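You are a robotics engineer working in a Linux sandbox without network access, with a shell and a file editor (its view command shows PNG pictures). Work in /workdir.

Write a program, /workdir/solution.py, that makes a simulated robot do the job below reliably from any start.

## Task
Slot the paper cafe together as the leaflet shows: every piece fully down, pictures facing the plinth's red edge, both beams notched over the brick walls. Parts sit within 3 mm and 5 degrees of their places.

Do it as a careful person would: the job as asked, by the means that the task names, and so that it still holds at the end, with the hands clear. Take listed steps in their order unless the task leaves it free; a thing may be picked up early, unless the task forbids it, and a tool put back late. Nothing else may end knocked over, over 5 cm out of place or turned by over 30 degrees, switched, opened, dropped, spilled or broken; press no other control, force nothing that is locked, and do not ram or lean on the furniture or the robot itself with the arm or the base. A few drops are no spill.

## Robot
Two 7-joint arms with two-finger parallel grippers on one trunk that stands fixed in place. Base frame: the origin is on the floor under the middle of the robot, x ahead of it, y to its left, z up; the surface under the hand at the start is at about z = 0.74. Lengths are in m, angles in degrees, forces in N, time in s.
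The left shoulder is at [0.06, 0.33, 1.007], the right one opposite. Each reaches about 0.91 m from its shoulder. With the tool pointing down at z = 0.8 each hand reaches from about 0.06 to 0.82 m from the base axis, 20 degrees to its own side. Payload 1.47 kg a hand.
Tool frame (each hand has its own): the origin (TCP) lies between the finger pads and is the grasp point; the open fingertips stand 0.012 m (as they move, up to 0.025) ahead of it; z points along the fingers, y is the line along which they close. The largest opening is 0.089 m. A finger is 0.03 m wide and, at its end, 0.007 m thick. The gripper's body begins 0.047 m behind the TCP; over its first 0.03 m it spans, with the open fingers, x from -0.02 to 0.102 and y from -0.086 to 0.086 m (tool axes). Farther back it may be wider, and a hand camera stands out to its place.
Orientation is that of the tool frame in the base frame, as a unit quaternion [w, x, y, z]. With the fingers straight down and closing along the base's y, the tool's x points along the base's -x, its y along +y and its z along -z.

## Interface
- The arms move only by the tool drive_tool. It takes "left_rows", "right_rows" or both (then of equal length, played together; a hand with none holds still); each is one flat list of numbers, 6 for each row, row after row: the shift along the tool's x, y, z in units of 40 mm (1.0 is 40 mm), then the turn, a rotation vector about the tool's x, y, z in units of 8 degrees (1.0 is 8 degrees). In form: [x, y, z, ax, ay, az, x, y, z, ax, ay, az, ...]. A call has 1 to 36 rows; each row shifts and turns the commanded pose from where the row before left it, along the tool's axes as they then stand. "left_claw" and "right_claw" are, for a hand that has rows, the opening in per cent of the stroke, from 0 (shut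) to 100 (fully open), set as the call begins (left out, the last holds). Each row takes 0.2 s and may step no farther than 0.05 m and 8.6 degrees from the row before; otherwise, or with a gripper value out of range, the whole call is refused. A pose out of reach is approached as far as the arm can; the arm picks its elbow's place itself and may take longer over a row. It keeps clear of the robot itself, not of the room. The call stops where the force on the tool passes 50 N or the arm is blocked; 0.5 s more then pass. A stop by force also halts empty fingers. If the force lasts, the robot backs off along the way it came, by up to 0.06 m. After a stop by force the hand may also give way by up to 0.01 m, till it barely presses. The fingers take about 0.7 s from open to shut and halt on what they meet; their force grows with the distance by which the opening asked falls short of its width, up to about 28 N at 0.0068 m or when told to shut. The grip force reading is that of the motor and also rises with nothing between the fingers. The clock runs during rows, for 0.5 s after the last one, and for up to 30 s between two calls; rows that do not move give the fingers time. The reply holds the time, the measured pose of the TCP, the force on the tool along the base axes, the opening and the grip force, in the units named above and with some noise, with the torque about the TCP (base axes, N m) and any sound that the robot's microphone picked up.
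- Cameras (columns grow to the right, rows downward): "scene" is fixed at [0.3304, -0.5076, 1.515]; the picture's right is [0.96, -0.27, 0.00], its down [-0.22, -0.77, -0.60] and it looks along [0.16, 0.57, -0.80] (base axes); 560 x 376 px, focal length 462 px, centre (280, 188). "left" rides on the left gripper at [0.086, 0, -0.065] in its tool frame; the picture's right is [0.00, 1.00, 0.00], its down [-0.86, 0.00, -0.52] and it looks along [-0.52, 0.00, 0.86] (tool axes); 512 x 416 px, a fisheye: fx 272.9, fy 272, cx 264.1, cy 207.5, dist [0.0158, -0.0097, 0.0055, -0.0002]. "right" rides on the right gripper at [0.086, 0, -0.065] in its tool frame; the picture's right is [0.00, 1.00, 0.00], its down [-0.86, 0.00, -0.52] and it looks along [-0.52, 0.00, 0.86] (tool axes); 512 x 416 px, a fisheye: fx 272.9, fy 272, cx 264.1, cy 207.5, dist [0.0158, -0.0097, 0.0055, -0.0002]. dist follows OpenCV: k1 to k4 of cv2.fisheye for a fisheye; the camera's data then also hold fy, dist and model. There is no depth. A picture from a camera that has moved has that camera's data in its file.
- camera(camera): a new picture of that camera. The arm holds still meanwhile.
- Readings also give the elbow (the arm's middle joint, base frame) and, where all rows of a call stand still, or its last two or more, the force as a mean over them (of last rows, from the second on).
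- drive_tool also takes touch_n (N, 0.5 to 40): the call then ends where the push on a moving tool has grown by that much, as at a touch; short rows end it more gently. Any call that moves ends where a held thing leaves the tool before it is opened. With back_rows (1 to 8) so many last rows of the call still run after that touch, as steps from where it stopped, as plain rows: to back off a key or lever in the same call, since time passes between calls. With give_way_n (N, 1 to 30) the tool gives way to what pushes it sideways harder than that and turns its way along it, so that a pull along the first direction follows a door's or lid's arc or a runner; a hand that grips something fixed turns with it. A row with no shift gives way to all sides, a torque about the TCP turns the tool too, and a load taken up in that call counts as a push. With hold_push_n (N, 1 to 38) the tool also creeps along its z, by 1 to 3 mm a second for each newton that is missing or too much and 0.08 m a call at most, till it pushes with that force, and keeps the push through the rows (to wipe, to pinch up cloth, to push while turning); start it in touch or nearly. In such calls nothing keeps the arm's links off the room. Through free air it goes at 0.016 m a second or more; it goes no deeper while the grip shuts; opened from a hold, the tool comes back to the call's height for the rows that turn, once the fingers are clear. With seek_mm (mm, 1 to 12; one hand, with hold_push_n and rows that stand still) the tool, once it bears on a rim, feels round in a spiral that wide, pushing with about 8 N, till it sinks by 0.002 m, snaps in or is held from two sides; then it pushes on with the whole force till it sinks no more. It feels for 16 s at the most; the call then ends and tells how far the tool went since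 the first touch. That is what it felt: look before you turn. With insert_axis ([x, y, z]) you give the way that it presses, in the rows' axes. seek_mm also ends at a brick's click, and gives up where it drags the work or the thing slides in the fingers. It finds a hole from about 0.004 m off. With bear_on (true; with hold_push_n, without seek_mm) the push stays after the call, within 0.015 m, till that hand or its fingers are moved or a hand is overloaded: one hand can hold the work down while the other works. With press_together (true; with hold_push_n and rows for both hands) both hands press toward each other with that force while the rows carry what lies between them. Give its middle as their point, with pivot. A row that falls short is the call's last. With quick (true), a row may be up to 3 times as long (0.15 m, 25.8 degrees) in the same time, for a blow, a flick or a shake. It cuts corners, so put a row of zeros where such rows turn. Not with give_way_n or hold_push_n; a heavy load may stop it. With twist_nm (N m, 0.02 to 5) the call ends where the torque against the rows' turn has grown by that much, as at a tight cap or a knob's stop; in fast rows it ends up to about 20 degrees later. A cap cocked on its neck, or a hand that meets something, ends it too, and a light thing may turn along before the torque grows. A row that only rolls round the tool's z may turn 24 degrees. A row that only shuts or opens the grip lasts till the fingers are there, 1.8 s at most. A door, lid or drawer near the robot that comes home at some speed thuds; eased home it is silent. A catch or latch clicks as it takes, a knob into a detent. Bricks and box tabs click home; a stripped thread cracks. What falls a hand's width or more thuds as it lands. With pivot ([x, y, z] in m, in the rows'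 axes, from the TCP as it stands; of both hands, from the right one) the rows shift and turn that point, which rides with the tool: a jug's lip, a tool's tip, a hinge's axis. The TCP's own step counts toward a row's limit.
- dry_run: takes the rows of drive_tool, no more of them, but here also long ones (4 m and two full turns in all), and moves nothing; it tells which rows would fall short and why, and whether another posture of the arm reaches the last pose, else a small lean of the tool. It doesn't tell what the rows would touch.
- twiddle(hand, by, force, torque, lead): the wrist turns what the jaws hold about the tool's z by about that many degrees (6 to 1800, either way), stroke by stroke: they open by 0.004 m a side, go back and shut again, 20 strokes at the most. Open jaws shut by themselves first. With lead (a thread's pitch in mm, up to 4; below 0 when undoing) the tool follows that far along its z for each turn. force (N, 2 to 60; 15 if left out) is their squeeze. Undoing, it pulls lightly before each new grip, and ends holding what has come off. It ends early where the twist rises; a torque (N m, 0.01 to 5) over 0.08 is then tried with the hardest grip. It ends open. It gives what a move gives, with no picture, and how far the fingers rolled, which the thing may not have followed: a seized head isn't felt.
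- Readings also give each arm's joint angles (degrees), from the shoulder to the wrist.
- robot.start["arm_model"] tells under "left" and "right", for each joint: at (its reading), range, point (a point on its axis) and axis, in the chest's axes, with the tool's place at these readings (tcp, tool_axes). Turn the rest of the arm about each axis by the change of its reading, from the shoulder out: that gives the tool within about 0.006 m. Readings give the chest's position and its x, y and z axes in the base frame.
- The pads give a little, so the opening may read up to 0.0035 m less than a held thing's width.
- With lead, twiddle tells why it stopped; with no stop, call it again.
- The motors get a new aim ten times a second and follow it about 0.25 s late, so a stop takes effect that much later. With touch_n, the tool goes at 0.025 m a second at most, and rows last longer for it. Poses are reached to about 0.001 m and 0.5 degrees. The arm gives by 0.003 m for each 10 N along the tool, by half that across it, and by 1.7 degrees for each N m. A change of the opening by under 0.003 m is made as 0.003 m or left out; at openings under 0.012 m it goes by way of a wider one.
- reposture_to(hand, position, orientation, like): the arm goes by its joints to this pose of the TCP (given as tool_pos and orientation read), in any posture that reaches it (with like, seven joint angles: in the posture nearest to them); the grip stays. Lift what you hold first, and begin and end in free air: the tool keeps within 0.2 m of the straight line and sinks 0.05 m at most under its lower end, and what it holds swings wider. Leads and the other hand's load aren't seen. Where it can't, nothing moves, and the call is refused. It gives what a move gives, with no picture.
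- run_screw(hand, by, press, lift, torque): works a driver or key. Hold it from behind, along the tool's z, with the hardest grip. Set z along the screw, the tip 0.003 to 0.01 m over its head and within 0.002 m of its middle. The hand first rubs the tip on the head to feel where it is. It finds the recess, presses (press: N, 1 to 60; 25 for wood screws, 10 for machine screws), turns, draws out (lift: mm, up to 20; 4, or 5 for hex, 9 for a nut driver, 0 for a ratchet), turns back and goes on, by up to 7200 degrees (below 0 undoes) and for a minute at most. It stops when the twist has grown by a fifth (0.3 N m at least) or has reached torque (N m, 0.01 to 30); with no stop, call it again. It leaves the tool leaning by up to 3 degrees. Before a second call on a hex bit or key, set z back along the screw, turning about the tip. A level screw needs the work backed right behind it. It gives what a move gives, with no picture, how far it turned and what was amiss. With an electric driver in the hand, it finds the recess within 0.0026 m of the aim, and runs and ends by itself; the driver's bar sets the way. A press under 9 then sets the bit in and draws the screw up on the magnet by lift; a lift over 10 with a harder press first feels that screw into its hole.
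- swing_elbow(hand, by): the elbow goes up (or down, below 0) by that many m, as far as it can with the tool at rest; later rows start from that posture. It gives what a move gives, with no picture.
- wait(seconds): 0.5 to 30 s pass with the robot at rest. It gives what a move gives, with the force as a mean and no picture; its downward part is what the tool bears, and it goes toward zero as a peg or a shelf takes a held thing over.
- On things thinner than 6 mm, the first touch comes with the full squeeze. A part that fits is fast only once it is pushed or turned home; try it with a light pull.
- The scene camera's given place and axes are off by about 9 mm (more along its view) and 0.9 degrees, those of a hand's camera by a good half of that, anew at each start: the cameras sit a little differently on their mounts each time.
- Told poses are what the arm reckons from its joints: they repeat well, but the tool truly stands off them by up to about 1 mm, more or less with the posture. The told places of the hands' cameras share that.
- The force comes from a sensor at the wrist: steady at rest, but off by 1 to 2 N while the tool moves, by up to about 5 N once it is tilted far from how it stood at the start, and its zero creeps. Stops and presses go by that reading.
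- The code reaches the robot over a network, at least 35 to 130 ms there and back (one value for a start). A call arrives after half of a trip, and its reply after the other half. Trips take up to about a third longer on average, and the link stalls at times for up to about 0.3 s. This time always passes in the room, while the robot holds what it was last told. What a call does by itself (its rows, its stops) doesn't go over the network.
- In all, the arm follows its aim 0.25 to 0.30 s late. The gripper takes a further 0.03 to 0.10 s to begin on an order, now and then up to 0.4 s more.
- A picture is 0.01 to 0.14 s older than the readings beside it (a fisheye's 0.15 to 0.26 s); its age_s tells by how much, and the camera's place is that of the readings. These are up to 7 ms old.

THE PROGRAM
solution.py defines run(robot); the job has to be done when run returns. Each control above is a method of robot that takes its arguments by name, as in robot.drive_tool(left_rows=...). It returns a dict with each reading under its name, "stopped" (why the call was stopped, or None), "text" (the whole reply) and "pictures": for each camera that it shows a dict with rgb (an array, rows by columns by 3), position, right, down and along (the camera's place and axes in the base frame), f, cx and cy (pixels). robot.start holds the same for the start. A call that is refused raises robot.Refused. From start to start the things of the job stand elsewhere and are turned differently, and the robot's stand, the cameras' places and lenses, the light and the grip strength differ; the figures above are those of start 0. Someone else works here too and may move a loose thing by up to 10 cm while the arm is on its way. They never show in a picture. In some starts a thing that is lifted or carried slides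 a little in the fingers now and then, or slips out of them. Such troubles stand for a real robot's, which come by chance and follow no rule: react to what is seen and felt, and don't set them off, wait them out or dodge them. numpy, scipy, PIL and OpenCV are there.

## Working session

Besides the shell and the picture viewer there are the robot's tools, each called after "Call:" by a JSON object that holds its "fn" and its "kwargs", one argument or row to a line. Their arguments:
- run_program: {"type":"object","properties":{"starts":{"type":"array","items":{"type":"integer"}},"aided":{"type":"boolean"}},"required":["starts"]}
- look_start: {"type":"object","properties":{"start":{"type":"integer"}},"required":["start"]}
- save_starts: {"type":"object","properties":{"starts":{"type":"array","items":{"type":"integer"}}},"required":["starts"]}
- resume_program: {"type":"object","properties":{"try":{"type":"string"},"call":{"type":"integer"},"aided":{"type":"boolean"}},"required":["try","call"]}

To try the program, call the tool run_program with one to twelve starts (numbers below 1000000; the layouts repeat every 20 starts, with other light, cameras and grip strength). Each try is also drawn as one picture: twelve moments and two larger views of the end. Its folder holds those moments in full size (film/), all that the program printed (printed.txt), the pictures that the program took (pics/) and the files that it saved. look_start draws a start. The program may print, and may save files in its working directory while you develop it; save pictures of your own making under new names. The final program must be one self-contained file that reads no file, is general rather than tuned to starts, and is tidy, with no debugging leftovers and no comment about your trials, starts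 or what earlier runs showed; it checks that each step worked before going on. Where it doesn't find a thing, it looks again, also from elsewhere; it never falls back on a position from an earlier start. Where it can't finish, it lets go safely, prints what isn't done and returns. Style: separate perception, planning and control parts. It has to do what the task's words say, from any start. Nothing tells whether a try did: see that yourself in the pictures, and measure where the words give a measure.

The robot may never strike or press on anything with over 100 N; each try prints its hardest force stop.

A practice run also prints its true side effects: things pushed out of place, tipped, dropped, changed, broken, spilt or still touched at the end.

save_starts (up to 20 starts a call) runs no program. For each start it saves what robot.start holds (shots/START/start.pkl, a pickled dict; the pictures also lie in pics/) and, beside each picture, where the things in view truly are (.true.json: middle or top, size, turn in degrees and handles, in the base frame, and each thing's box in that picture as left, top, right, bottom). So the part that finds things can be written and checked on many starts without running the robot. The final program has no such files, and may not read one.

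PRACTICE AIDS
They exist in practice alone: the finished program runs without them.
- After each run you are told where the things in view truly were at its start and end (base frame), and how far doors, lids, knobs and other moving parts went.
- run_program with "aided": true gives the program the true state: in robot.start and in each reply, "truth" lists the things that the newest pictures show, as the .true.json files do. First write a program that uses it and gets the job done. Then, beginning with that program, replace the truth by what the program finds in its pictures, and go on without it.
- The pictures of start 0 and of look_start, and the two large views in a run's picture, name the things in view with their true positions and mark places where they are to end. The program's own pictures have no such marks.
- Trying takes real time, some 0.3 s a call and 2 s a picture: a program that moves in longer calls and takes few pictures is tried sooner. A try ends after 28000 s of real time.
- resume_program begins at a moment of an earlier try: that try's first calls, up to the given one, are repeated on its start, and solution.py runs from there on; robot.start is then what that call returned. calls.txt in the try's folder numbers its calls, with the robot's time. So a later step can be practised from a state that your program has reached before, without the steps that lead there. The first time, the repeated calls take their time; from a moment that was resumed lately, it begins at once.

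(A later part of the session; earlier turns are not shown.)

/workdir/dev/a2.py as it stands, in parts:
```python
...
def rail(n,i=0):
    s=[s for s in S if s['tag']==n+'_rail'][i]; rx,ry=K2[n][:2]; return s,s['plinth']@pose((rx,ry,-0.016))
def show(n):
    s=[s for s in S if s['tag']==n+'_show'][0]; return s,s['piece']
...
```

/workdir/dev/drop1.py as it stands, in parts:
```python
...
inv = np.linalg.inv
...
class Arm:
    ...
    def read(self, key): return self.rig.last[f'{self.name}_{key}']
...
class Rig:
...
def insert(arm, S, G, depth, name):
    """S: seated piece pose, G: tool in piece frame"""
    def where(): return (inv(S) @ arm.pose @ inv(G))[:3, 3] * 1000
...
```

View /workdir/view/a2.png

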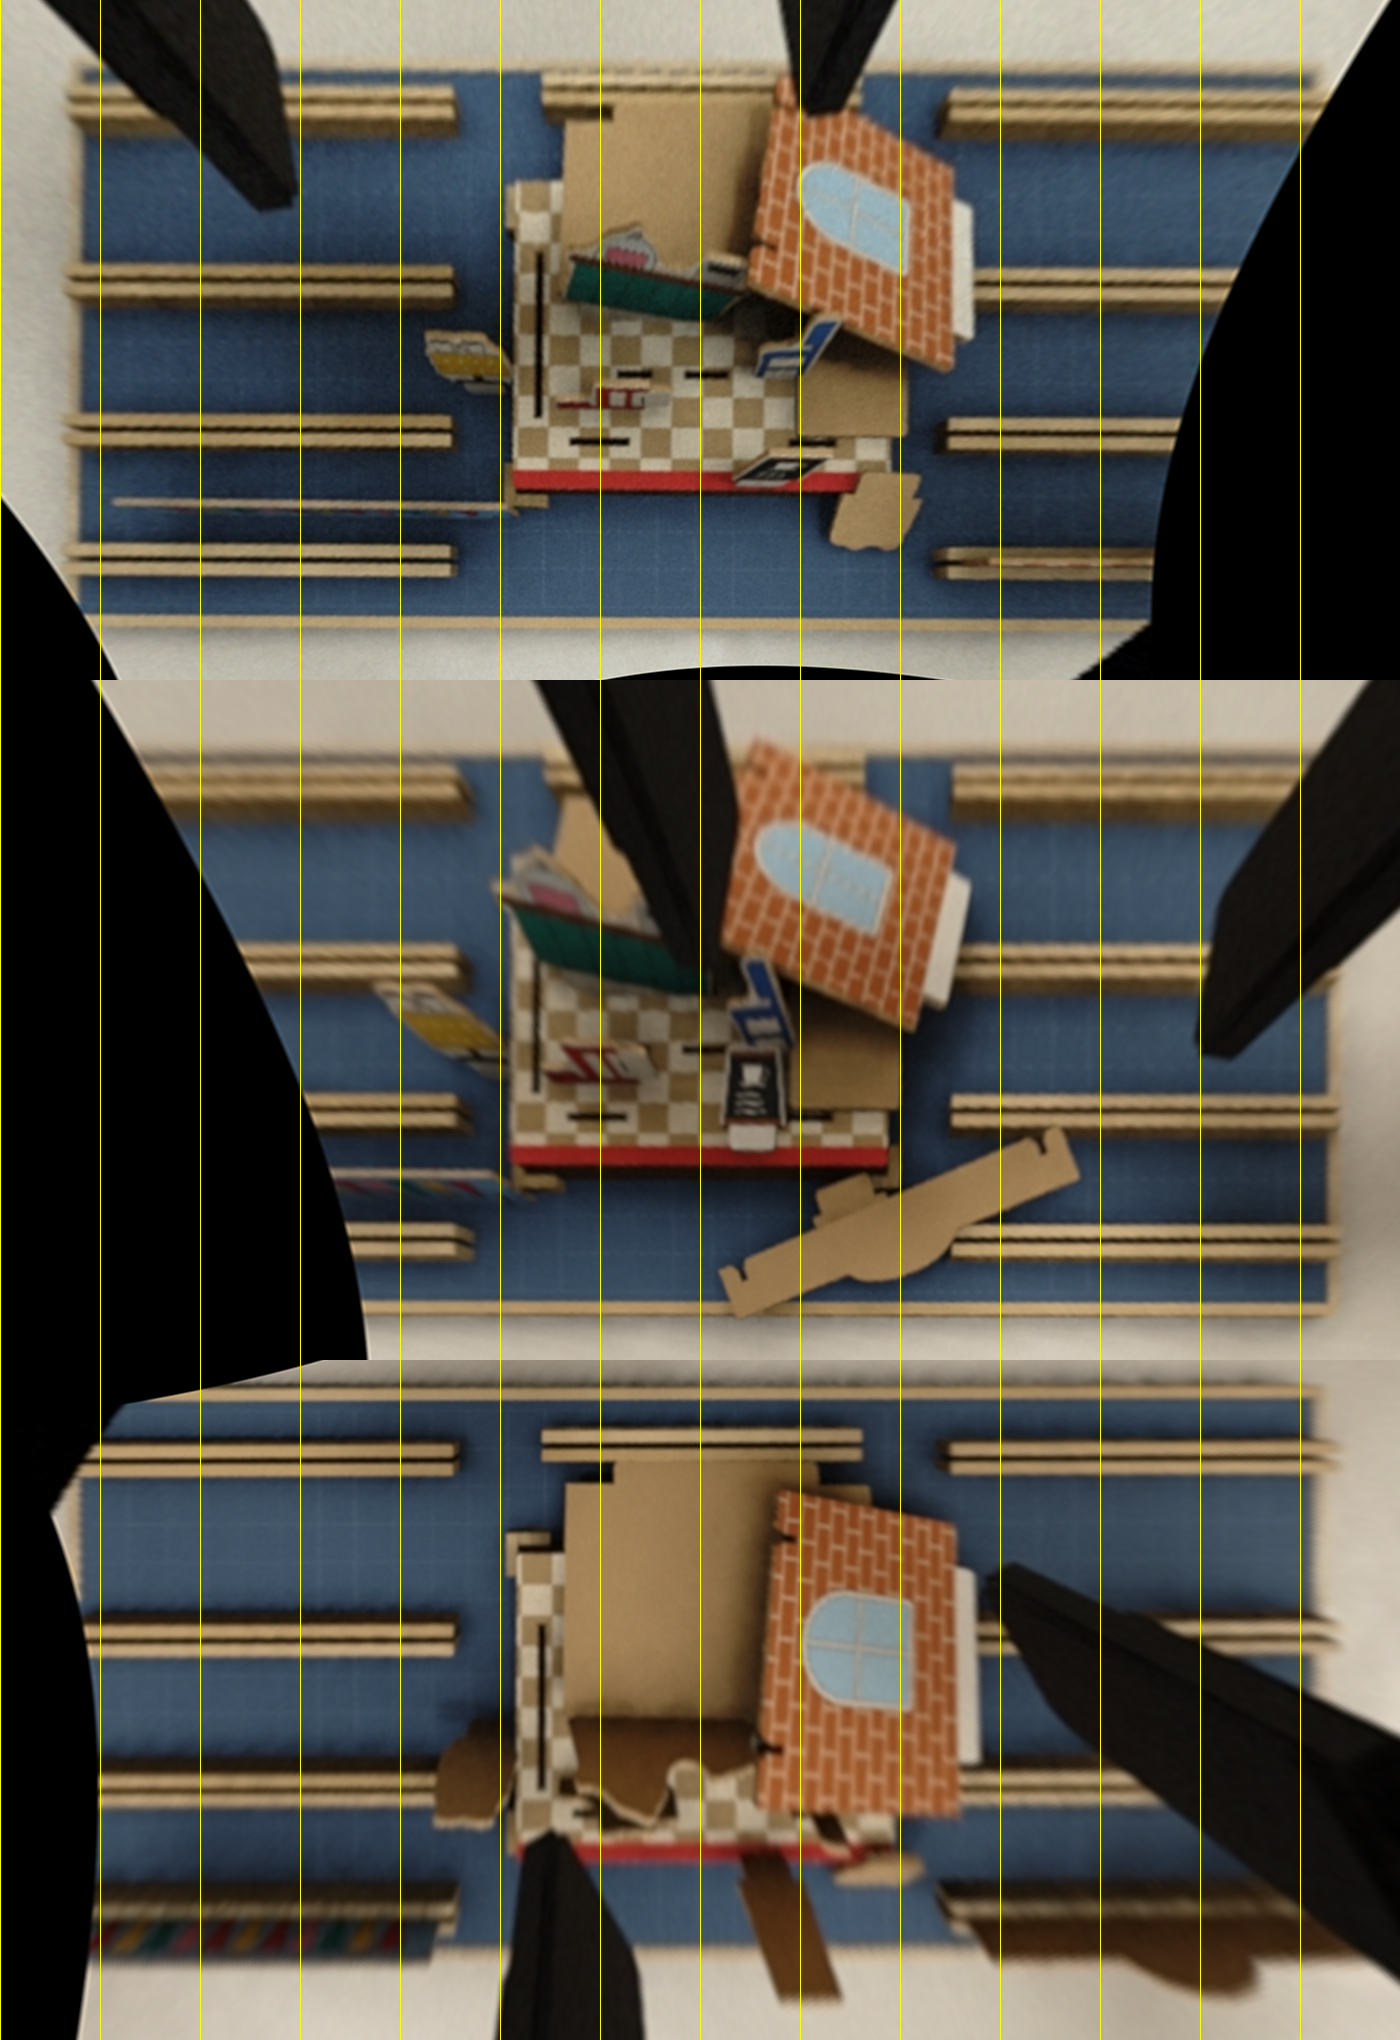

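```bash
mkdir -p /workdir/src; cd /workdir; cat > src/1_geometry.py <<'E'
"""Slots the paper cafe together with two arms.

Lengths are in mm and angles in degrees. A pose is a 4x4 matrix; most functions also take stacks of them.
Unless named otherwise, poses are in the kit's frame: the origin is the middle of the plinth's top,
x points away from the red edge and z points up. In a piece's own frame the origin is the middle of
its foot, x points to the right of its picture, y up the picture and z out of it.

Parts: geometry, the kit, perception, planning, control, the job.
"""
import itertools
from collections import namedtuple

import cv2
import numpy as np
from numpy.linalg import inv, norm
from scipy.optimize import least_squares
from scipy.spatial.transform import Rotation

RANDOM = np.random.default_rng(0)


# ---------------------------------------------------------------------------------------------
# Geometry
# ---------------------------------------------------------------------------------------------

def vector(*parts):
    return np.stack(np.broadcast_arrays(*parts), -1).astype(float)


def unit(v):
    return v / (norm(v, axis=-1, keepdims=True) + 1e-12)


def frame(position=(0, 0, 0), turn=(0, 0, 0)):
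    """Pose from a position and a rotation vector."""
    position, turn = np.broadcast_arrays(position, turn)
    pose = np.zeros(position.shape[:-1] + (4, 4))
    matrices = Rotation.from_rotvec(np.radians(turn).reshape(-1, 3)).as_matrix()
    pose[..., :3, :3] = matrices.reshape(position.shape[:-1] + (3, 3))
    pose[..., :3, 3] = position
    pose[..., 3, 3] = 1
    return pose


def shift(x=0, y=0, z=0):
    return frame(vector(x, y, z))


def spin(x=0, y=0, z=0):
    return frame(turn=vector(x, y, z))


def nudge(six):
    return frame(six[..., :3], six[..., 3:])


def six_of(pose):
    """Position and rotation vector of a pose: the inverse of nudge."""
    turn = Rotation.from_matrix(pose[..., :3, :3].reshape(-1, 3, 3)).as_rotvec(degrees=True)
    return np.concatenate([pose[..., :3, 3], turn.reshape(pose.shape[:-2] + (3,))], -1)


def apart(a, b):
    """Distance and angle between poses."""
    six = six_of(inv(a) @ b)
    return norm(six[..., :3], axis=-1), norm(six[..., 3:], axis=-1)


def carry(pose, points):
    return np.asarray(points) @ np.swapaxes(pose[..., :3, :3], -1, -2) + pose[..., None, :3, 3]


def combinations(*values):
    return np.array(list(itertools.product(*values)), float).T


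DOWN = spin(y=180)

Solid = namedtuple('Solid', 'pose half paint', defaults=[None])


def box(x, y, z, paint=None):
    """Solid that spans three ranges. Its paint is a colour or a function of points in the solid."""
    low, high = np.sort([x, y, z], axis=1).T
    return Solid(frame((low + high) / 2), (high - low) / 2, paint)


def moved(pose, solids, grown=0):
    return [Solid(pose @ solid.pose, solid.half + grown, solid.paint) for solid in solids]


def gaps(poses, movers, obstacles, far=40):
    """Separation (pose, mover, obstacle) between boxes by their separating axes, capped at far."""
    a, half_a = poses[:, None] @ np.array([s.pose for s in movers]), np.array([s.half for s in movers])
    b, half_b = np.array([s.pose for s in obstacles]), np.array([s.half for s in obstacles])
    extent_a = (abs(a[..., :3, :3]) @ half_a[:, :, None])[..., 0]
    extent_b = (abs(b[:, :3, :3]) @ half_b[:, :, None])[..., 0]
    between = a[:, :, None, :3, 3] - b[:, :3, 3]
    result = np.minimum((abs(between) - extent_a[:, :, None] - extent_b).max(-1), far)
    n, i, j = np.nonzero(result < far)
    axes_a, axes_b = np.swapaxes(a[n, i, :3, :3], 1, 2), np.swapaxes(b[j, :3, :3], 1, 2)
    crossed = np.cross(axes_a[:, :, None], axes_b[:, None]).reshape(-1, 9, 3)
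    crossed = np.where(norm(crossed, axis=-1, keepdims=True) > 1e-3, unit(crossed), axes_a[:, :1])
    axes = np.concatenate([axes_a, axes_b, crossed], 1)
    spans = (abs(axes @ between[n, i, j, :, None]) - abs(axes @ a[n, i, :3, :3]) @ half_a[i, :, None]
             - abs(axes @ b[j, :3, :3]) @ half_b[j, :, None])
    result[n, i, j] = np.minimum(spans.max((1, 2)), far)
    return result


def strike(solid, origins, rays):
    """Where rays enter a solid: the distance (infinite for a miss) and the point in the solid's frame."""
    axes = solid.pose[:3, :3]
    start, along = (origins - solid.pose[:3, 3]) @ axes, rays @ axes + 1e-9
    middle, spread = -start / along, solid.half / abs(along)
    enter, leave = (middle - spread).max(-1), (middle + spread).min(-1)
    return np.where((enter < leave) & (enter > 0), enter, np.inf), start + enter[..., None] * along
E
cat > src/2_kit.py <<'E'


# ---------------------------------------------------------------------------------------------
# The kit: what the pieces look like, where the leaflet puts them, and the board that holds them
# ---------------------------------------------------------------------------------------------

WHITE, GREY, BLACK, CREAM = (215, 212, 205), (160, 162, 165), (35, 33, 33), (205, 185, 140)
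RED, PINK, YELLOW, ORANGE = (175, 35, 35), (205, 100, 135), (195, 145, 30), (175, 75, 40)
GREEN, TEAL, BLUE, SKY = (55, 105, 40), (25, 115, 100), (30, 65, 140), (135, 165, 195)
BROWN, TAN, UMBER, BRICK = (110, 55, 30), (150, 90, 42), (58, 32, 25), (155, 68, 40)
KRAFT, MAT, TILE, SAND = (190, 155, 105), (68, 92, 122), (205, 195, 170), (165, 135, 90)

THICKNESS, TAB_DEPTH, NOTCH_DEPTH, SQUARE = 3, 12, 10, 15
BOARD_TOP, TABLE_TOP = -16, -27
RAILS = [(x, side * 222, 98) for x in (-110, -45, 30, 120) for side in (1, -1)] + [(127, 0, 80)]
STANDING = spin(z=-90) @ spin(x=90)


def rect(colour, left, right, bottom, top):
    return colour, [(left, bottom), (right, bottom), (right, top), (left, top)]


def oval(colour, x, y, across, up=None):
    angles = np.radians(np.arange(0, 360, 15))
    return colour, vector(x + across * np.cos(angles), y + (up or across) * np.sin(angles))


def mug(colour, x, y):
    return colour, [(x - 4.5, y), (x + 4.5, y), (x + 3.4, y + 1.5), (x + 4.4, y + 9.5), (x - 4.4, y + 9.5),
                    (x - 3.4, y + 1.5)]


def mirrored(points):
    return [(-x, y) for x, y in points]


def symmetric(right_half):
    return right_half + mirrored(right_half[::-1])


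def notch(x, mouth, floor):
    lead = (mouth + floor) / 2
    return [(x + 4.5, mouth), (x + 2, lead), (x + 2, floor), (x - 2, floor), (x - 2, lead), (x - 4.5, mouth)]


class Artwork:
    """A cutout's outline and print as a picture, and weighted samples of it for matching."""
    SCALE = 4

    def __init__(self, tab, outline, shapes, both_sides=False):
        self.tab, self.both_sides = tab, both_sides
        self.width, self.height = 2 * max(abs(x) for x, _ in outline), max(y for _, y in outline)
        if tab:
            outline = [(1.5 - tab / 2, 0), (tab / 2 - 1.5, 0), (tab / 2, 2), (tab / 2, TAB_DEPTH), *outline,
                       (-tab / 2, TAB_DEPTH), (-tab / 2, 2)]
        size = int(self.height * self.SCALE) + 1, int(self.width * self.SCALE) + 1
        self.picture, self.mask = np.full(size + (3,), WHITE, np.uint8), np.zeros(size, np.uint8)
        for canvas, layers in ((self.picture, shapes), (self.mask, [(1, outline)])):
            for colour, points in layers:
                corners = np.round(np.add(points, (self.width / 2, 0)) * self.SCALE).astype(np.int32)
                cv2.fillPoly(canvas, [corners], colour)
        rows, columns = np.nonzero(self.mask)
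        self.points = vector(columns / self.SCALE - self.width / 2, rows / self.SCALE, 0)
        self.centre = shift(y=self.height / 2)
        faces = (-THICKNESS / 2, THICKNESS / 2)
        self.solids = [box((-self.width / 2, self.width / 2), (TAB_DEPTH * bool(tab), self.height), faces)]
        if tab:
            self.solids.append(box((-tab / 2, tab / 2), (0, TAB_DEPTH), faces))
        self.drawn = box((-self.width / 2, self.width / 2), (0, self.height), faces, self.paint)
        self.rough, self.fine = self.swatch(140, 2.0, 0), self.swatch(1100, 0.5, 4)

    def paint(self, points):
        rows, columns = ((points[:, 1::-1] + (self.height / 2, self.width / 2)) * self.SCALE).astype(int).T
        printed = (abs(points[:, 2]) if self.both_sides else points[:, 2]) > THICKNESS / 2 - 0.01
        colours = np.where(printed[:, None], self.picture[rows, columns], KRAFT)
        return np.where(self.mask[rows, columns, None], colours, np.nan)

    def swatch(self, count, blur, edge_bias):
        inside = self.mask > 0
        picture = cv2.GaussianBlur(self.picture.astype(np.float32), (0, 0), blur * self.SCALE)
        shades = self.mask * (picture.mean(-1) + 100).astype(np.float32)
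        contrast = cv2.morphologyEx(shades, cv2.MORPH_GRADIENT, np.ones((7, 7)), borderValue=0)
        odds = np.cumsum(1 + edge_bias * np.minimum(contrast[inside] / 60, 1))
        chosen = np.searchsorted(odds, (np.arange(count) + RANDOM.random(count)) * odds[-1] / count)
        front = picture[inside][chosen]
        back = front if self.both_sides else np.broadcast_to(KRAFT, front.shape)
        return Swatch(self.points[chosen], np.array([back, front], np.float32), THICKNESS / 2, blur > 1)


Swatch = namedtuple('Swatch', 'points colours relief soft')


def chair(colour, facing):
    turned = list if facing > 0 else mirrored
    outline = [(12.3, 12), (12.6, 35), (3, 36), (-2, 40), (-2.2, 54), (-12.3, 54), (-12.3, 12)]
    bars = [(-11, -3, 37, 52.7), (-11, -7.8, 12, 37), (7.8, 10.8, 12, 29), (-11, 12, 28.3, 34), (-8, 8, 17.8, 20.2)]
    return Artwork(16, turned(outline)[::facing], [(colour, turned(rect(colour, *bar)[1])) for bar in bars])


def brick_wall():
    courses = [(row, 12 + 8 * row) for row in range(13)]
    return Artwork(80, symmetric([(60, 12), (60, 112), *notch(40, 112, 102)]), [
        rect(CREAM, -60, 60, 12, 112),
        *(rect(BRICK, x + 0.6, x + 15.4, y + 0.4, y + 7.2) for row, y in courses
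          for x in range(-64 - row % 2 * 8, 64, 16)),
        rect(WHITE, -22.2, 22.2, 37.5, 74), oval(WHITE, 0, 74, 22.2), rect(SKY, -20.2, 20.2, 39.5, 74),
        oval(SKY, 0, 74, 20.2), rect(WHITE, -0.8, 0.8, 39, 95), rect(WHITE, -21, 21, 65.8, 67.4)], True)


def cafe_pieces():
    """The pieces in the leaflet's order, each with its place on the plinth."""
    beam = [*notch(80, 0, NOTCH_DEPTH)[::-1], (91, 0), (91, 27)]
    flags = (RED, YELLOW, TEAL, PINK, RED, YELLOW, RED, PINK, TEAL, YELLOW, RED)
    blooms = ((-13.2, 33), (-4.4, 35), (4.6, 32), (13, 33.8))
    espresso = Artwork(34, symmetric([(25.5, 12), (25.5, 61), (19.5, 66), (18.5, 72)]), [
        rect(RED, -24.4, 24.4, 12, 61.6), rect(GREY, -20, 20, 47.6, 58.6), rect(BLACK, -17, 17, 18, 44),
        rect(GREY, -20, 20, 14.6, 18), oval(WHITE, 0, 53.2, 3.7),
        *(oval(BLACK, x, 53.2, 2.2) for x in (-14, -8, 8, 14)), *(mug(WHITE, x, 18.6) for x in (-9, 8.4)),
        *(rect(GREY, x - 4.4, x + 4.4, 36.4, 44) for x in (-8.7, 8.7)),
        *(mug(YELLOW, x, 61.6) for x in (-14, -1, 12))])
    dresser = Artwork(40, symmetric([(26.5, 12), (26.5, 79)]), [
        rect(BROWN, -25.3, 25.3, 12, 77.4), rect(CREAM, -21, 21, 56.4, 73), rect(CREAM, -21, 21, 37.4, 54),
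        rect(TAN, -21, -1.8, 14.6, 33.4), rect(TAN, 1.8, 21, 14.6, 33.4),
        mug(RED, -14, 56.6), mug(TEAL, 0, 56.6), mug(PINK, 13.4, 56.6),
        *(rect(UMBER, x - 4.4, x + 4.4, 37.4, 48.4) for x in (-13.5, 0.4, 13.4))])
    counter = Artwork(56, [(38, 12), (38, 34), (40, 36), (40, 41), (33, 44), (31.5, 53.5), (11, 53.5), (9, 45),
                           (2, 42), (-5, 44), (-9, 52), (-18, 59), (-27, 53), (-32, 44), (-40, 41), (-40, 36),
                           (-38, 34), (-38, 12)], [
        oval(GREY, -18.3, 40, 12, 15), rect(PINK, -26.4, -10, 41, 48), rect(GREY, 11.8, 31.2, 40, 52),
        rect(BLACK, 14.6, 28.2, 47, 50.4), rect(TEAL, -36.7, 36.7, 12, 36), rect(BROWN, -39.4, 39.4, 36, 40)])
    plant = Artwork(14.5, symmetric([(11, 12), (13.8, 30), (12, 37), (15.5, 52), (15, 58), (6, 61), (1, 65)]), [
        (GREEN, symmetric([(4.5, 31), (10, 39), (14, 49), (14.3, 56), (9, 56), (7, 59.5), (3, 59), (1, 63.5)])),
        (ORANGE, symmetric([(9.5, 12), (11, 28), (12.3, 28), (12.3, 31.5)]))])
    table = Artwork(20, symmetric([(14.5, 12), (18.5, 19), (16.5, 39), (13, 43), (12.5, 49.5)]), [
        rect(BLACK, -13, 13, 11.6, 14), rect(BLACK, -1.7, 1.7, 14, 19), (YELLOW, symmetric([(17.2, 19), (15.5, 38)])),
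        *(oval(CREAM, x, y, 1.1) for x in (-10.2, -3.4, 3.4, 10.2) for y in (24, 32)),
        rect(UMBER, -11.5, -2.5, 47, 48), rect(UMBER, 2.5, 11.5, 47, 48)])
    flowers = Artwork(28, symmetric([(19.5, 12), (19.5, 35), (17, 38.7), (4, 40)]), [
        *(oval(GREEN, x, 25.8, 4.8, 4.2) for x, _ in blooms), rect(PINK, -18, 18, 12, 23),
        *(oval(PINK, x, y, 4.4) for x, y in blooms), *(oval(YELLOW, x, y, 1.4) for x, y in blooms)])
    chalkboard = Artwork(22, symmetric([(15.5, 12), (12, 48.5)]), [
        (BROWN, symmetric([(14.3, 12), (11, 47)])), (BLACK, symmetric([(14, 14), (11.2, 44.5)])),
        mug(WHITE, -0.7, 30.5), *(rect(GREY, -8.2, x, y, y + 1.2) for x, y in ((6, 17), (4.4, 21), (3.4, 25)))])
    striped = Artwork(100, symmetric([(74, 12), (74, 112)]), [
        *(rect(CREAM, x, x + 4.8, 40, 112) for x in range(-75, 75, 10)), rect(TAN, -74, 74, 12, 40),
        *(rect(colour, x - size, x + size, 97 - size, 93 + size) for x in (-44, 44)
          for colour, size in ((UMBER, 13), (WHITE, 11.2))),
        rect(TEAL, -50.5, -40, 88.5, 100.5), rect(RED, 37.5, 48, 88.5, 100.5),
        oval(UMBER, 0, 96, 10), oval(WHITE, 0, 96, 8.4)])
    bunting = Artwork(0, symmetric(beam), [
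        rect(SKY, -91, 91, 0, 27),
        *((colour, [(x - 6, 23.2), (x + 6, 23.2), (x, 6)]) for colour, x in zip(flags, range(-70, 71, 14)))], True)
    awning = Artwork(0, symmetric(beam + [(28.5, 27), (22, 33), (12, 36.8), (4, 38)]), [
        *(rect(RED, x, x + 9.8, 0, 27) for x in range(-95, 95, 20)), oval(UMBER, 0, 22, 29, 15)])
    bricks, tabbed, notched = brick_wall(), -TAB_DEPTH, 100 - 2 * NOTCH_DEPTH
    return [Piece(name, art, frame((x, y, z), (0, 0, yaw)) @ STANDING) for name, art, x, y, z, yaw in (
        ('espresso machine', espresso, 36, 36, tabbed, 0), ('dresser', dresser, 36, -34, tabbed, 0),
        ('pot plant', plant, 9, -52, tabbed, 0), ('counter', counter, 9, 20, tabbed, 0),
        ('blue chair', chair(BLUE, -1), -19, -37, tabbed, 0), ('round table', table, -19, -2, tabbed, 0),
        ('red chair', chair(RED, 1), -19, 33, tabbed, 0),
        ('flower box', flowers, -52, 50, tabbed, 0), ('chalkboard', chalkboard, -52, -54, tabbed, 0),
        ('striped wall', striped, 64, 0, tabbed, 0),
        ('left brick wall', bricks, 0, 80, tabbed, 90), ('right brick wall', bricks, 0, -80, tabbed, -90),
        ('bunting beam', bunting, 40, 0, notched, 0), ('awning beam', awning, -40, 0, notched, 0))]


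class Piece:
    """A cutout: its seat, its pose (None while that is unknown) and where it was last known to be."""

    def __init__(self, name, art, seat):
        self.name, self.art, self.seat = name, art, seat
        self.seats = [seat, seat @ spin(y=180)] if art.both_sides else [seat]
        self.depth = TAB_DEPTH if art.tab else 2 * NOTCH_DEPTH
        self.pose, self.last_seen = None, seat[:3, 3]

    def nearest_seat(self):
        return min(self.seats, key=lambda seat: apart(seat, self.pose)[1])

    def error(self):
        """How far its middle lies from where it belongs, and how it is turned, along its seat's axes."""
        return six_of(inv(self.nearest_seat() @ self.art.centre) @ self.pose @ self.art.centre)


def kit_solids(pieces):
    """The plinth, the board with its rails and brackets, and the table."""
    def floor(points):
        light = np.floor(points[:, :2] / SQUARE).sum(-1, keepdims=True) % 2 == 0
        colours = np.where(points[:, :1] < -66, RED, np.where(light, TILE, SAND))
        colours[points[:, 2] < 7.99] = BROWN
        for piece in pieces:
            local = carry(inv(piece.seat), points)
            colours[(abs(local[:, 0]) < piece.art.tab / 2) & (abs(local[:, 2]) < 2)] = BLACK
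        return colours

    solids = [box((-75, 75), (-92, 92), (BOARD_TOP, 0), floor),
              box((-140, 150), (-325, 325), (BOARD_TOP - 1, BOARD_TOP), MAT),
              box((-145, 155), (-330, 330), (TABLE_TOP, BOARD_TOP - 0.1), KRAFT)]
    for (x, y, half), side in itertools.product(RAILS, (1, -1)):
        solids.append(box((x + 2 * side, x + 8 * side), (y - half, y + half), (BOARD_TOP, -5), KRAFT))
    for x, y in itertools.product((1, -1), (1, -1)):
        solids.append(box((58 * x, 81 * x), (75 * y, 98 * y), (BOARD_TOP, -8), KRAFT))
    return solids


TABLE = box((-600, 600), (-700, 700), (TABLE_TOP - 40, TABLE_TOP))
LEAFLET = box((235, 600), (-400, 400), (TABLE_TOP, 250))
E
cat > src/3_perception.py <<'E'


# ---------------------------------------------------------------------------------------------
# Perception: pictures are compared with a model of the scene
# ---------------------------------------------------------------------------------------------

OPPONENT = np.float32([[1 / 3, 1, 0.5], [1 / 3, -1, 0.5], [1 / 3, 0, -1]])
PIECE_TOLERANCE, SCENE_TOLERANCE = np.float32([0.25, 0.18, 0.2]), np.float32([0.3, 0.14, 0.16])
SHADE_LIMIT = np.float32([1.2, 0.15, 0.2])


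def tones(rgb):
    """Log brightness and two log hues, so that light and shade only add a constant."""
    return np.log(np.asarray(rgb, np.float32) + 20) @ OPPONENT


def mismatch(difference, tolerance):
    """From 0 for equal tones to 1 for unrelated ones."""
    squared = np.square(difference) @ tolerance ** -2
    return squared / (squared + 1)


class View:
    """A picture with its lens, the camera's pose, and what is known to lie before that camera."""

    def __init__(self, picture):
        self.rgb = np.asarray(picture['rgb'], np.float32)
        self.focal = np.float32([picture['f'], picture.get('fy', picture['f'])])
        self.centre = np.float32([picture['cx'], picture['cy']])
        self.fisheye = picture.get('model') == 'fisheye'
        self.distortion = np.float32([*picture['dist'][::-1], 1]) if self.fisheye else None
        axes = Rotation.from_matrix(np.column_stack([picture[key] for key in ('right', 'down', 'along')]))
        self.told = frame(np.multiply(picture['position'], 1000), axes.as_rotvec(degrees=True))
        self.pose = self.told
        self.tones = [tones(cv2.GaussianBlur(self.rgb, (0, 0), blur)) for blur in (0.5, 2.2)]
        self.depth = np.where(self.tones[1][..., 0] > np.log(22), 1e5, 0).astype(np.float32)
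        self.novelty = np.full(self.depth.shape, 0.7, np.float32)

    def pixels(self, points):
        """Projects points that are given in the camera's frame."""
        radius = np.hypot(points[..., 0], points[..., 1]) + 1e-6
        if self.fisheye:
            angle = np.arctan2(radius, points[..., 2])
            scale = angle * np.polyval(self.distortion, angle * angle) / radius
        else:
            scale = 1 / np.maximum(points[..., 2], 1e-3)
        return points[..., :2] * scale[..., None] * self.focal + self.centre

    def rays(self, pixels):
        """Directions, in the fisheye camera's frame, of pixels."""
        plane = (pixels - self.centre) / self.focal
        radius = angle = norm(plane, axis=-1, keepdims=True) + 1e-9
        for _ in range(3):
            angle = radius / np.polyval(self.distortion, angle * angle)
        return np.concatenate([plane / radius * np.sin(angle), np.cos(angle)], -1)

    def expect(self, scenery, hands):
        """Draws the known scene to learn what it hides and which pixels it does not explain."""
        height, width = self.depth.shape
        grid = vector(*np.meshgrid(np.arange(0.5, width, 2), np.arange(0.5, height, 2)))
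        rays = self.rays(grid).reshape(-1, 3) @ self.pose[:3, :3].T
        depth, colours, level = render([TABLE, *scenery, *hands], self.pose[:3, 3], rays)
        seen = cv2.resize(self.tones[0], grid.shape[1::-1], interpolation=cv2.INTER_AREA).reshape(-1, 3)
        expected, known = tones(colours), np.isfinite(colours[:, 0])
        cast = np.median((seen - expected)[known & level], 0) if (known & level).sum() > 300 else np.zeros(3)
        spots = self.pose[:3, 3] + np.minimum(depth, 1e5)[:, None] * rays
        table = ~known & (abs(spots - (0, 0, TABLE_TOP)) < (210, 400, 0.1)).all(-1)
        expected = np.where(known[:, None], expected + cast, np.median(seen[table], 0) if table.any() else 0)
        expected[known & ~level] += (-0.35, 0.04, 0.08)
        seen, expected = (image.astype(np.float32).reshape(grid.shape[:2] + (3,)) for image in (seen, expected))
        novelty = np.ones(grid.shape[:2], np.float32)
        for step in itertools.product((0, 1, -1), repeat=2):
            difference = seen - np.roll(expected, step, (0, 1))
            difference[..., 0] *= np.where(difference[..., 0] < 0, 0.45, 1)
            novelty = np.minimum(novelty, mismatch(difference, SCENE_TOLERANCE))
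        self.agreement = 1 - novelty.ravel()[known].mean() if known.any() else 1
        self.tones = [image - cast.astype(np.float32) for image in self.tones]
        self.novelty = cv2.resize(novelty, (width, height))
        depth = np.minimum(depth, 1e5).astype(np.float32).reshape(grid.shape[:2])
        self.depth = np.minimum(self.depth, cv2.resize(depth, (width, height), interpolation=cv2.INTER_NEAREST))


def lookup(image, pixels, how=cv2.INTER_LINEAR):
    return cv2.remap(image, np.ascontiguousarray(pixels, np.float32), None, how)


def render(solids, origin, rays):
    """For each ray: the distance to the first solid, its colour (NaN if unpainted) and whether it faces up."""
    depth, colours, level = np.full(len(rays), np.inf), np.full((len(rays), 3), np.nan), np.zeros(len(rays), bool)
    for solid in solids:
        towards = solid.pose[:3, 3] - origin
        beyond = towards @ towards - solid.half @ solid.half
        near = np.nonzero(rays @ towards > (np.sqrt(beyond) if beyond > 0 else -np.inf))[0]
        distance, points = strike(solid, origin, rays[near])
        hit = distance < depth[near]
        near, distance, points = near[hit], distance[hit], points[hit]
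        paint = np.nan if solid.paint is None else solid.paint
        if callable(paint):
            paint = paint(points * 0.9999)
            hit = np.isfinite(paint[:, 0])
            near, distance, points, paint = near[hit], distance[hit], points[hit], paint[hit]
        depth[near], colours[near] = distance, paint
        level[near] = abs(solid.pose[2, (abs(points) - solid.half).argmax(-1)]) > 0.7
    return depth, colours, level


def weigh(swatch, poses, views):
    """For each pose: by how much the swatch explains the pixels it covers better than the known scene
    does, and how much of the pictures it covers. A full view from 200 mm counts as one."""
    gain, cover = np.zeros(len(poses)), np.zeros(len(poses))
    points, colours = np.float32(swatch.points), tones(swatch.colours)
    for view, first in itertools.product(views, range(0, len(poses), 400)):
        batch = slice(first, first + 400)
        seen = inv(view.pose) @ poses[batch]
        facing = -(seen[:, :3, 2] * seen[:, :3, 3]).sum(-1)
        spots = carry(np.float32(seen @ shift(z=np.sign(facing) * swatch.relief)), points)
        pixels, distance = view.pixels(spots), np.sqrt(np.square(spots) @ np.ones(3, np.float32))
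        visible = lookup(view.depth, pixels, cv2.INTER_NEAREST) > distance - 1.5
        area = visible * np.float32(abs(facing)[:, None] * 200 ** 2 / len(points)) / (distance * distance * distance)
        difference = lookup(view.tones[swatch.soft], pixels) - colours[(facing > 0).astype(int)]
        shade = area[:, None] @ difference / (area.sum(-1)[:, None, None] + 1e-9)
        difference -= np.clip(shade, -SHADE_LIMIT, SHADE_LIMIT)
        gain[batch] += (area * (lookup(view.novelty, pixels) - mismatch(difference, PIECE_TOLERANCE))).sum(-1)
        cover[batch] += area.sum(-1)
    return gain, cover


def climb(swatch, poses, views, spread, pivot, rounds, brood, keep):
    """Improves the best few poses by ever smaller random steps about a pivot. Returns them, best first."""
    scores = weigh(swatch, poses, views)[0]
    best = np.argsort(-scores)[:keep]
    poses, scores = poses[best], scores[best]
    rows = np.arange(len(poses))
    for scale in np.geomspace(1, 0.1, rounds):
        steps = RANDOM.normal(size=(len(poses), brood, 6)) * spread * scale
        trials = poses[:, None] @ pivot @ nudge(steps * (RANDOM.random(steps.shape) < 0.7)) @ inv(pivot)
        tried = weigh(swatch, trials.reshape(-1, 4, 4), views)[0].reshape(len(poses), brood)
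        winners = tried.argmax(1)
        better = tried[rows, winners] > scores
        poses[better], scores[better] = trials[rows, winners][better], tried[rows, winners][better]
    return poses[np.argsort(-scores)]


Sighting = namedtuple('Sighting', 'pose gain match')


def polish(art, poses, views, freedom, pivot):
    """The best of some roughly right poses, fitted closely along the free axes."""
    spread = np.array([1, 1, 1, 2, 2, 1.5]) * (np.asarray(freedom) > 0)
    poses = climb(art.fine, poses, views, 1.5 * spread, pivot, 6, 14, 4)
    pose = climb(art.fine, poses, views, 0.7 * spread, pivot, 10, 24, 1)
    gain, cover = weigh(art.fine, pose, views)
    return Sighting(pose[0], gain[0], gain[0] / (cover[0] + 0.03))


def track(art, guess, views, doubt, pivot=None):
    """Finds a piece near a guess; doubt gives how far it may be off along and about each of its axes."""
    pivot = art.centre if pivot is None else pivot
    doubt = np.array(doubt, float)
    poses = guess @ pivot @ nudge(RANDOM.uniform(-1, 1, (600, 6)) * doubt) @ inv(pivot)
    poses = climb(art.rough, poses, views, np.minimum(doubt / 2, 4), pivot, 6, 16, 12)
    return polish(art, np.array([guess, *poses]), views, doubt, pivot)


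def find_in_rails(art, views):
    """The best sighting of a piece standing in any rail."""
    places = np.array([shift(x, y + along, BOARD_TOP) @ STANDING for x, y, half in RAILS
                       for along in np.arange(-half, half, 3)])
    poses = np.concatenate([places, places @ spin(y=180)])
    freedom = np.array([2, 0, 0, 2, 0, 0])
    poses = climb(art.rough, poses, views, freedom, np.eye(4), 4, 10, 24)
    return polish(art, poses, views, freedom, np.eye(4))


def find_anywhere(art, views, around, radius):
    """The best sighting of a piece that may lie in any pose near a place."""
    size = max(art.width, art.height)
    steps = np.arange(-radius, radius, 5.0)
    x, y, z = np.meshgrid(around[0] + steps, around[1] + steps, np.arange(TABLE_TOP, 115, 5.0), indexing='ij')
    spots = vector(x, y, z).reshape(len(steps), -1, 3)
    votes = np.zeros(spots.shape[:2])
    for view in views:
        seen = carry(inv(view.pose), spots)
        pixels = view.pixels(seen)
        visible = lookup(view.depth, pixels, cv2.INTER_NEAREST) > norm(seen, axis=-1)
        votes += visible * (lookup(cv2.GaussianBlur(view.novelty, (0, 0), size / 8), pixels) - 0.3)
    odds = np.maximum(votes.ravel(), 1e-3) ** 4
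    middles = spots.reshape(-1, 3)[RANDOM.choice(len(odds), 9000, p=odds / odds.sum())]
    turns = Rotation.random(len(middles), RANDOM).as_rotvec(degrees=True)
    poses = frame(middles, turns)
    poses[::2] = frame(middles[::2], RANDOM.normal(size=turns[::2].shape) * (12, 12, 0)) @ spin(
        z=RANDOM.uniform(0, 360, len(turns[::2]))) @ spin(y=180 * RANDOM.integers(2, size=len(turns[::2])))
    spread = np.array([size / 10 + 3] * 2 + [5, 15, 15, 15])
    poses = climb(art.rough, poses @ inv(art.centre), views, spread, art.centre, 8, 8, 200)
    poses = distinct(climb(art.rough, poses, views, spread / 2, art.centre, 8, 16, 50), art.centre, 6)
    flip, roll = combinations((0, 180), range(0, 360, 90))
    poses = (poses[:, None] @ art.centre @ spin(y=flip) @ spin(z=roll) @ inv(art.centre)).reshape(-1, 4, 4)
    poses = distinct(climb(art.rough, poses, views, spread / 2, art.centre, 12, 16, 48), art.centre, 5)
    return max((polish(art, pose[None], views, np.ones(6), art.centre) for pose in poses), key=lambda s: s.gain)


def distinct(poses, centre, count):
    kept = [poses[0]]
    for pose in poses:
        distance, angle = apart(np.array(kept) @ centre, pose @ centre)
        if len(kept) < count and ((distance > 8) | (angle > 25)).all():
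            kept.append(pose)
    return np.array(kept)


def kit_swatch(solids):
    """Samples of the bare kit as it looks from above, smoothed so that the chequer does not show."""
    x, y = np.meshgrid(np.arange(-140, 151, 2.0), np.arange(-326, 327, 2.0))
    spots = vector(x, y, -1e5).reshape(-1, 3)
    depth, colours, _ = render(solids, np.array([0, 0, 1e5]), unit(spots))
    spots = unit(spots) * depth[:, None] + (0, 0, 1e5)
    colours = cv2.GaussianBlur(colours.reshape(x.shape + (3,)), (0, 0), 1.5).reshape(-1, 3)
    odds = np.where((abs(spots[:, :2]) < (90, 107)).all(-1), 4.0, 1.0)
    chosen = RANDOM.choice(len(spots), 700, p=odds / odds.sum())
    return Swatch(spots[chosen], np.float32([colours[chosen]] * 2), 0, True)


def find_kit(swatch, views, guess, reach, turn):
    """The kit's pose within reach and turn of a guess, in the frame that the views are given in."""
    count = int(np.clip(reach * reach * turn / 400, 300, 30000))
    poses = guess @ nudge(RANDOM.uniform(-1, 1, (count, 6)) * (reach, reach, 0, 0, 0, turn))
    sparse = swatch._replace(points=swatch.points[:150], colours=swatch.colours[:, :150])
    poses = climb(sparse, poses, views, np.array([15, 15, 0, 0, 0, 6]), np.eye(4), 6, 12, 80)
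    pose = climb(swatch, poses, views, np.array([6, 6, 3, 0, 0, 2]), np.eye(4), 12, 20, 5)[:1]
    gain, cover = weigh(swatch, pose, views)
    return Sighting(pose[0], gain[0], gain[0] / (cover[0] + 0.01))


def chequer_corners(view, kit, reach):
    """The chequer's corners (on the plinth, in the picture) within reach of where the kit's pose puts them."""
    grain, half, slack = 0.4, 11, int(reach / 0.4)
    signs = np.sign(np.arange(-half, half + 1, dtype=np.float32))
    template = cv2.GaussianBlur(np.outer(signs, signs), (0, 0), 1.5)
    steps = np.arange(-half - slack, half + slack + 1) * grain
    patch, to_camera = vector(*np.meshgrid(steps, steps, indexing='ij'), 0), inv(view.pose) @ kit
    grey, corners, found = view.rgb.mean(-1), [], []
    for i, j in itertools.product(range(-3, 5), range(-5, 6)):
        corner = vector(i, j, 0) * SQUARE
        scores = cv2.matchTemplate(lookup(grey, view.pixels(carry(to_camera, patch + corner))),
                                   template * (-1) ** (i + j), cv2.TM_CCOEFF_NORMED)
        a, b = np.unravel_index(scores.argmax(), scores.shape)
        if scores[a, b] > 0.88 and 0 < min(a, b) and max(a, b) < 2 * slack:
            offset = vector(a + summit(*scores[a - 1:a + 2, b]), b + summit(*scores[a, b - 1:b + 2]), slack)
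            corners.append(corner)
            found.append(corner + (offset - slack) * grain)
    return np.reshape(corners, (-1, 3)), view.pixels(carry(to_camera, np.reshape(found, (-1, 3))))


def summit(before, middle, after):
    return 0.5 * (before - after) / (before - 2 * middle + after - 1e-9)


def fit_plinth(view, kit, doubt, reach):
    """The kit's pose refined on the chequer's corners, or None if too few of them show."""
    for slack in (reach, 1.6):
        corners, pixels = chequer_corners(view, kit, slack)
        if len(corners) < 8:
            return None

        def residuals(steps):
            errors = view.pixels(carry(inv(view.pose) @ kit @ nudge(steps * doubt), corners)) - pixels
            return np.r_[errors.ravel() / 0.2, steps]

        fit = least_squares(residuals, np.zeros(6), loss='soft_l1')
        kit = kit @ nudge(fit.x * doubt)
    return kit if np.median(abs(fit.fun)) < 1.5 else None


def calibrate(mount, kit, sightings):
    """A camera's pose on its hand and the kit's pose, from tool poses and the kit as seen at each."""
    def solution(x):
        return mount @ nudge(x[:6]), kit @ nudge(np.r_[x[6:9], 0, 0, x[9]])

    def residuals(x):
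        camera, plinth = solution(x)
        errors = six_of(np.array([inv(plinth) @ tool @ camera @ seen for tool, seen in sightings]))
        return np.r_[(errors / (0.25, 0.25, 0.25, 0.15, 0.15, 0.08)).ravel(), x[:6] / (6, 6, 6, 0.7, 0.7, 0.7)]

    return solution(least_squares(residuals, np.zeros(10), loss='soft_l1', f_scale=2).x)
E
cat > dev/lib.py <<'E'
import glob, pickle, time, sys
src=''.join(open(f).read() for f in sorted(glob.glob('/workdir/src/[1-9]_*.py')))
open('/workdir/dev/whole.py','w').write(src)
sys.path.insert(0,'/workdir/dev')
from whole import *
np.set_printoptions(precision=2, suppress=True, linewidth=200)
def mm(T): T=T.copy(); T[:3,3]*=1000; return T
def tool_of(r,arm):
    w,x,y,z=r[arm+'_orientation']; return frame(np.multiply(r[arm+'_tool_pos'],1000),Rotation.from_quat([x,y,z,w]).as_rotvec(degrees=True))
KEY={'espresso':'espresso machine','dresser':'dresser','plant':'pot plant','counter':'counter','bluechair':'blue chair','table':'round table','redchair':'red chair','flowers':'flower box','chalkboard':'chalkboard','striped':'striped wall','brickL':'left brick wall','brickR':'right brick wall','bunting':'bunting beam','awning':'awning beam'}
RAILAT={'espresso':(30,-175),'dresser':(30,-265),'counter':(30,255),'plant':(30,160),'bluechair':(-45,160),'table':(-45,290),'chalkboard':(-45,222),'redchair':(-45,-165),'flowers':(-45,-270),'striped':(127,0),'brickL':(120,222),'brickR':(120,-222),'bunting':(-110,222),'awning':(-110,-222)}
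def overlay(img,view,art,pose,col=(0,255,0),k=1):
    cs,_=cv2.findContours(art.mask,cv2.RETR_EXTERNAL,cv2.CHAIN_APPROX_NONE)
    c=cs[0][::4,0]/art.SCALE-(art.width/2,0)
    z=1.5*np.sign((inv(pose)@view.pose)[2,3])
    uv=view.pixels(carry(inv(view.pose)@pose,vector(c[:,0],c[:,1],z)))
    cv2.polylines(img,[np.int32((uv+.5)*k*8)],True,col,1,cv2.LINE_AA,3)
E
cat > dev/p1.py <<'E'
from lib import *
t=time.time(); P={p.name:p for p in cafe_pieces()}; print('build',time.time()-t)
kit=kit_solids(P.values())
S=pickle.load(open('runs/009_start10/shots.pkl','rb'))
tiles=[]; pal={}
for k,n in KEY.items():
    p=P[n]; vs=[]
    for s in [s for s in S if s['tag']==k+'_rail']:
        v=View(s); v.pose=inv(mm(s['plinth']))@tool_of(s['reading'],s['cam'])@mm(s['X'])
        t=time.time(); v.expect(kit+[x for kk in KEY if kk!=k for x in moved(shift(*RAILAT[kk],-16)@STANDING,[P[KEY[kk]].art.drawn])],[]); te=time.time()-t
        vs.append(v)
    g=shift(*RAILAT[k],-16)@STANDING
    t=time.time(); r=track(p.art,g,vs,(6,3,2,3,3,3)); print(k,six_of(inv(g)@r.pose),round(r.gain,2),round(r.match,2),round(vs[0].agreement,2),round(te,2),round(time.time()-t,2))
    a=p.art; v=vs[0]
    X,Y=np.meshgrid(np.arange(a.mask.shape[1])/4-a.width/2,np.arange(a.mask.shape[0])/4)
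    px=v.pixels(carry(inv(v.pose)@r.pose,vector(X,Y,1.5)))
    tn=lookup(v.tones[0],px); ok=(a.mask>0)&(Y>14)
    d=tn-tones(a.picture); sh=np.median(d[ok],0); print('   shade',sh)
    im=np.exp((tn-[sh[0],0,0])@inv(OPPONENT))-20
    for c in np.unique(a.picture[ok].reshape(-1,3),axis=0):
        m=cv2.erode(((a.picture==c).all(-1)&ok).astype(np.uint8),np.ones((7,7)))>0
        if m.sum()>60: pal.setdefault(tuple(int(x) for x in c),[]).append((k,np.median(im[m],0).round().astype(int).tolist()))
    t2=np.vstack([np.clip(im,0,255)[::-1],(a.picture*a.mask[...,None])[::-1]]).astype(np.uint8)
    tiles.append(t2)
for c,v in pal.items(): print(c,v)
def row(ts):
    h=max(t.shape[0] for t in ts); r=np.hstack([np.pad(t,((0,h-t.shape[0]),(0,6),(0,0))) for t in ts]); return np.pad(r,((0,4),(0,1900-r.shape[1]),(0,0)))
cv2.imwrite('view/a1.png',np.vstack([row(tiles[:9]),row([tiles[9],tiles[10],np.vstack(tiles[12:14])])])[...,::-1])
E
python3 dev/p1.py
```

```text
build 0.156935453414917
espresso [-0.77 -0.36 -0.78  0.09  0.04 -0.2 ] 0.88 0.31 0.53 0.07 0.1
   shade [-0.17 -0.02 -0.02]
dresser [-1.1  -0.58 -0.08 -1.26  0.29 -0.16] 1.16 0.38 0.52 0.06 0.1
   shade [-0.16 -0.06 -0.2 ]
plant [-0.65 -1.18 -1.32  0.55 -0.04 -0.12] 1.17 0.43 0.59 0.06 0.1
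   shade [-0.39  0.05 -0.16]
counter [ 0.2  -0.22 -2.12  2.26 -0.95  1.23] 0.66 0.29 0.52 0.06 0.1
   shade [-0.27  0.38  0.11]
bluechair [-0.71  0.34  0.6  -0.11 -0.06 -0.14] 0.8 0.27 0.6 0.06 0.1
   shade [-0.42  0.19  0.23]
table [-0.3  -1.25 -0.88 -0.98 -0.24  0.06] 1.17 0.42 0.54 0.06 0.1
   shade [-0.23 -0.02 -0.19]
redchair [-1.12  1.71 -0.1   2.37  0.83 -0.09] 0.88 0.31 0.57 0.06 0.1
   shade [-0.22 -0.26 -0.13]
flowers [-0.97 -1.88 -0.12 -4.01 -0.18 -0.2 ] 1.25 0.49 0.54 0.06 0.1
   shade [-0.31 -0.09  0.05]
chalkboard [-0.18  0.08  0.65 -0.83 -0.47  0.28] 1.35 0.46 0.58 0.06 0.1
   shade [-0.23 -0.04  0.01]
striped [-0.46 -0.44  0.1  -0.33 -0.06  0.02] 0.17 0.1 0.67 0.05 0.11
   shade [-0.01 -0.03 -0.08]
brickL [-1.58 -0.65  0.1  -0.16  1.05 -0.55] 0.69 0.39 0.64 0.05 0.1
   shade [-0.09 -0.08 -0.03]
brickR [-1.63 -1.69 -0.31 -0.83  0.22 -0.23] 0.65 0.38 0.56 0.04 0.09
   shade [ 0.03 -0.1  -0.04]
bunting [-0.28 -0.36 -0.53  1.52 -0.38  0.34] 0.36 0.23 0.51 0.05 0.09
   shade [-0.47 -0.05 -0.05]
awning [-1.05  0.17 -0.91  2.8  -0.   -0.56] 0.44 0.3 0.49 0.05 0.09
   shade [-0.2  -0.19 -0.11]
(35, 33, 33) [('espresso', [43, 42, 43]), ('counter', [53, 51, 51]), ('table', [36, 33, 31]), ('chalkboard', [33, 35, 35])]
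(160, 162, 165) [('espresso', [147, 150, 151]), ('counter', [176, 180, 183])]
(175, 35, 35) [('espresso', [139, 43, 43]), ('dresser', [157, 46, 46]), ('redchair', [145, 46, 46]), ('striped', [171, 48, 46]), ('bunting', [159, 52, 52]), ('awning', [140, 40, 38])]
(195, 145, 30) [('espresso', [181, 141, 43]), ('table', [182, 140, 42]), ('bunting', [203, 155, 52])]
(215, 212, 205) [('espresso', [177, 176, 165]), ('dresser', [200, 194, 179]), ('plant', [207, 201, 189]), ('counter', [208, 201, 188]), ('bluechair', [190, 187, 177]), ('table', [176, 172, 157]), ('redchair', [185, 181, 170]), ('flowers', [203, 203, 201]), ('chalkboard', [181, 178, 167]), ('striped', [205, 204, 194]), ('brickL', [168, 166, 162]), ('brickR', [162, 161, 156]), ('awning', [185, 178, 165])]
(25, 115, 100) [('dresser', [41, 111, 106]), ('counter', [38, 91, 88]), ('striped', [36, 111, 107]), ('bunting', [45, 104, 99])]
(58, 32, 25) [('dresser', [63, 45, 39]), ('striped', [70, 54, 41]), ('awning', [54, 38, 33])]
(110, 55, 30) [('dresser', [108, 64, 46]), ('counter', [99, 63, 49]), ('chalkboard', [85, 54, 41])]
(150, 90, 42) [('dresser', [127, 78, 51]), ('striped', [133, 100, 62])]
(205, 100, 135) [('dresser', [211, 124, 147]), ('counter', [191, 103, 122]), ('flowers', [192, 105, 125]), ('bunting', [184, 98, 113])]
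(205, 185, 140) [('dresser', [201, 182, 136]), ('striped', [193, 180, 148])]
(55, 105, 40) [('plant', [62, 107, 53]), ('flowers', [66, 115, 57])]
(175, 75, 40) [('plant', [141, 64, 46])]
(30, 65, 140) [('bluechair', [49, 74, 127])]
(135, 165, 195) [('brickL', [137, 163, 178]), ('brickR', [134, 165, 181]), ('bunting', [126, 161, 193])]
(155, 68, 40) [('brickL', [148, 74, 42]), ('brickR', [147, 77, 44])]
```

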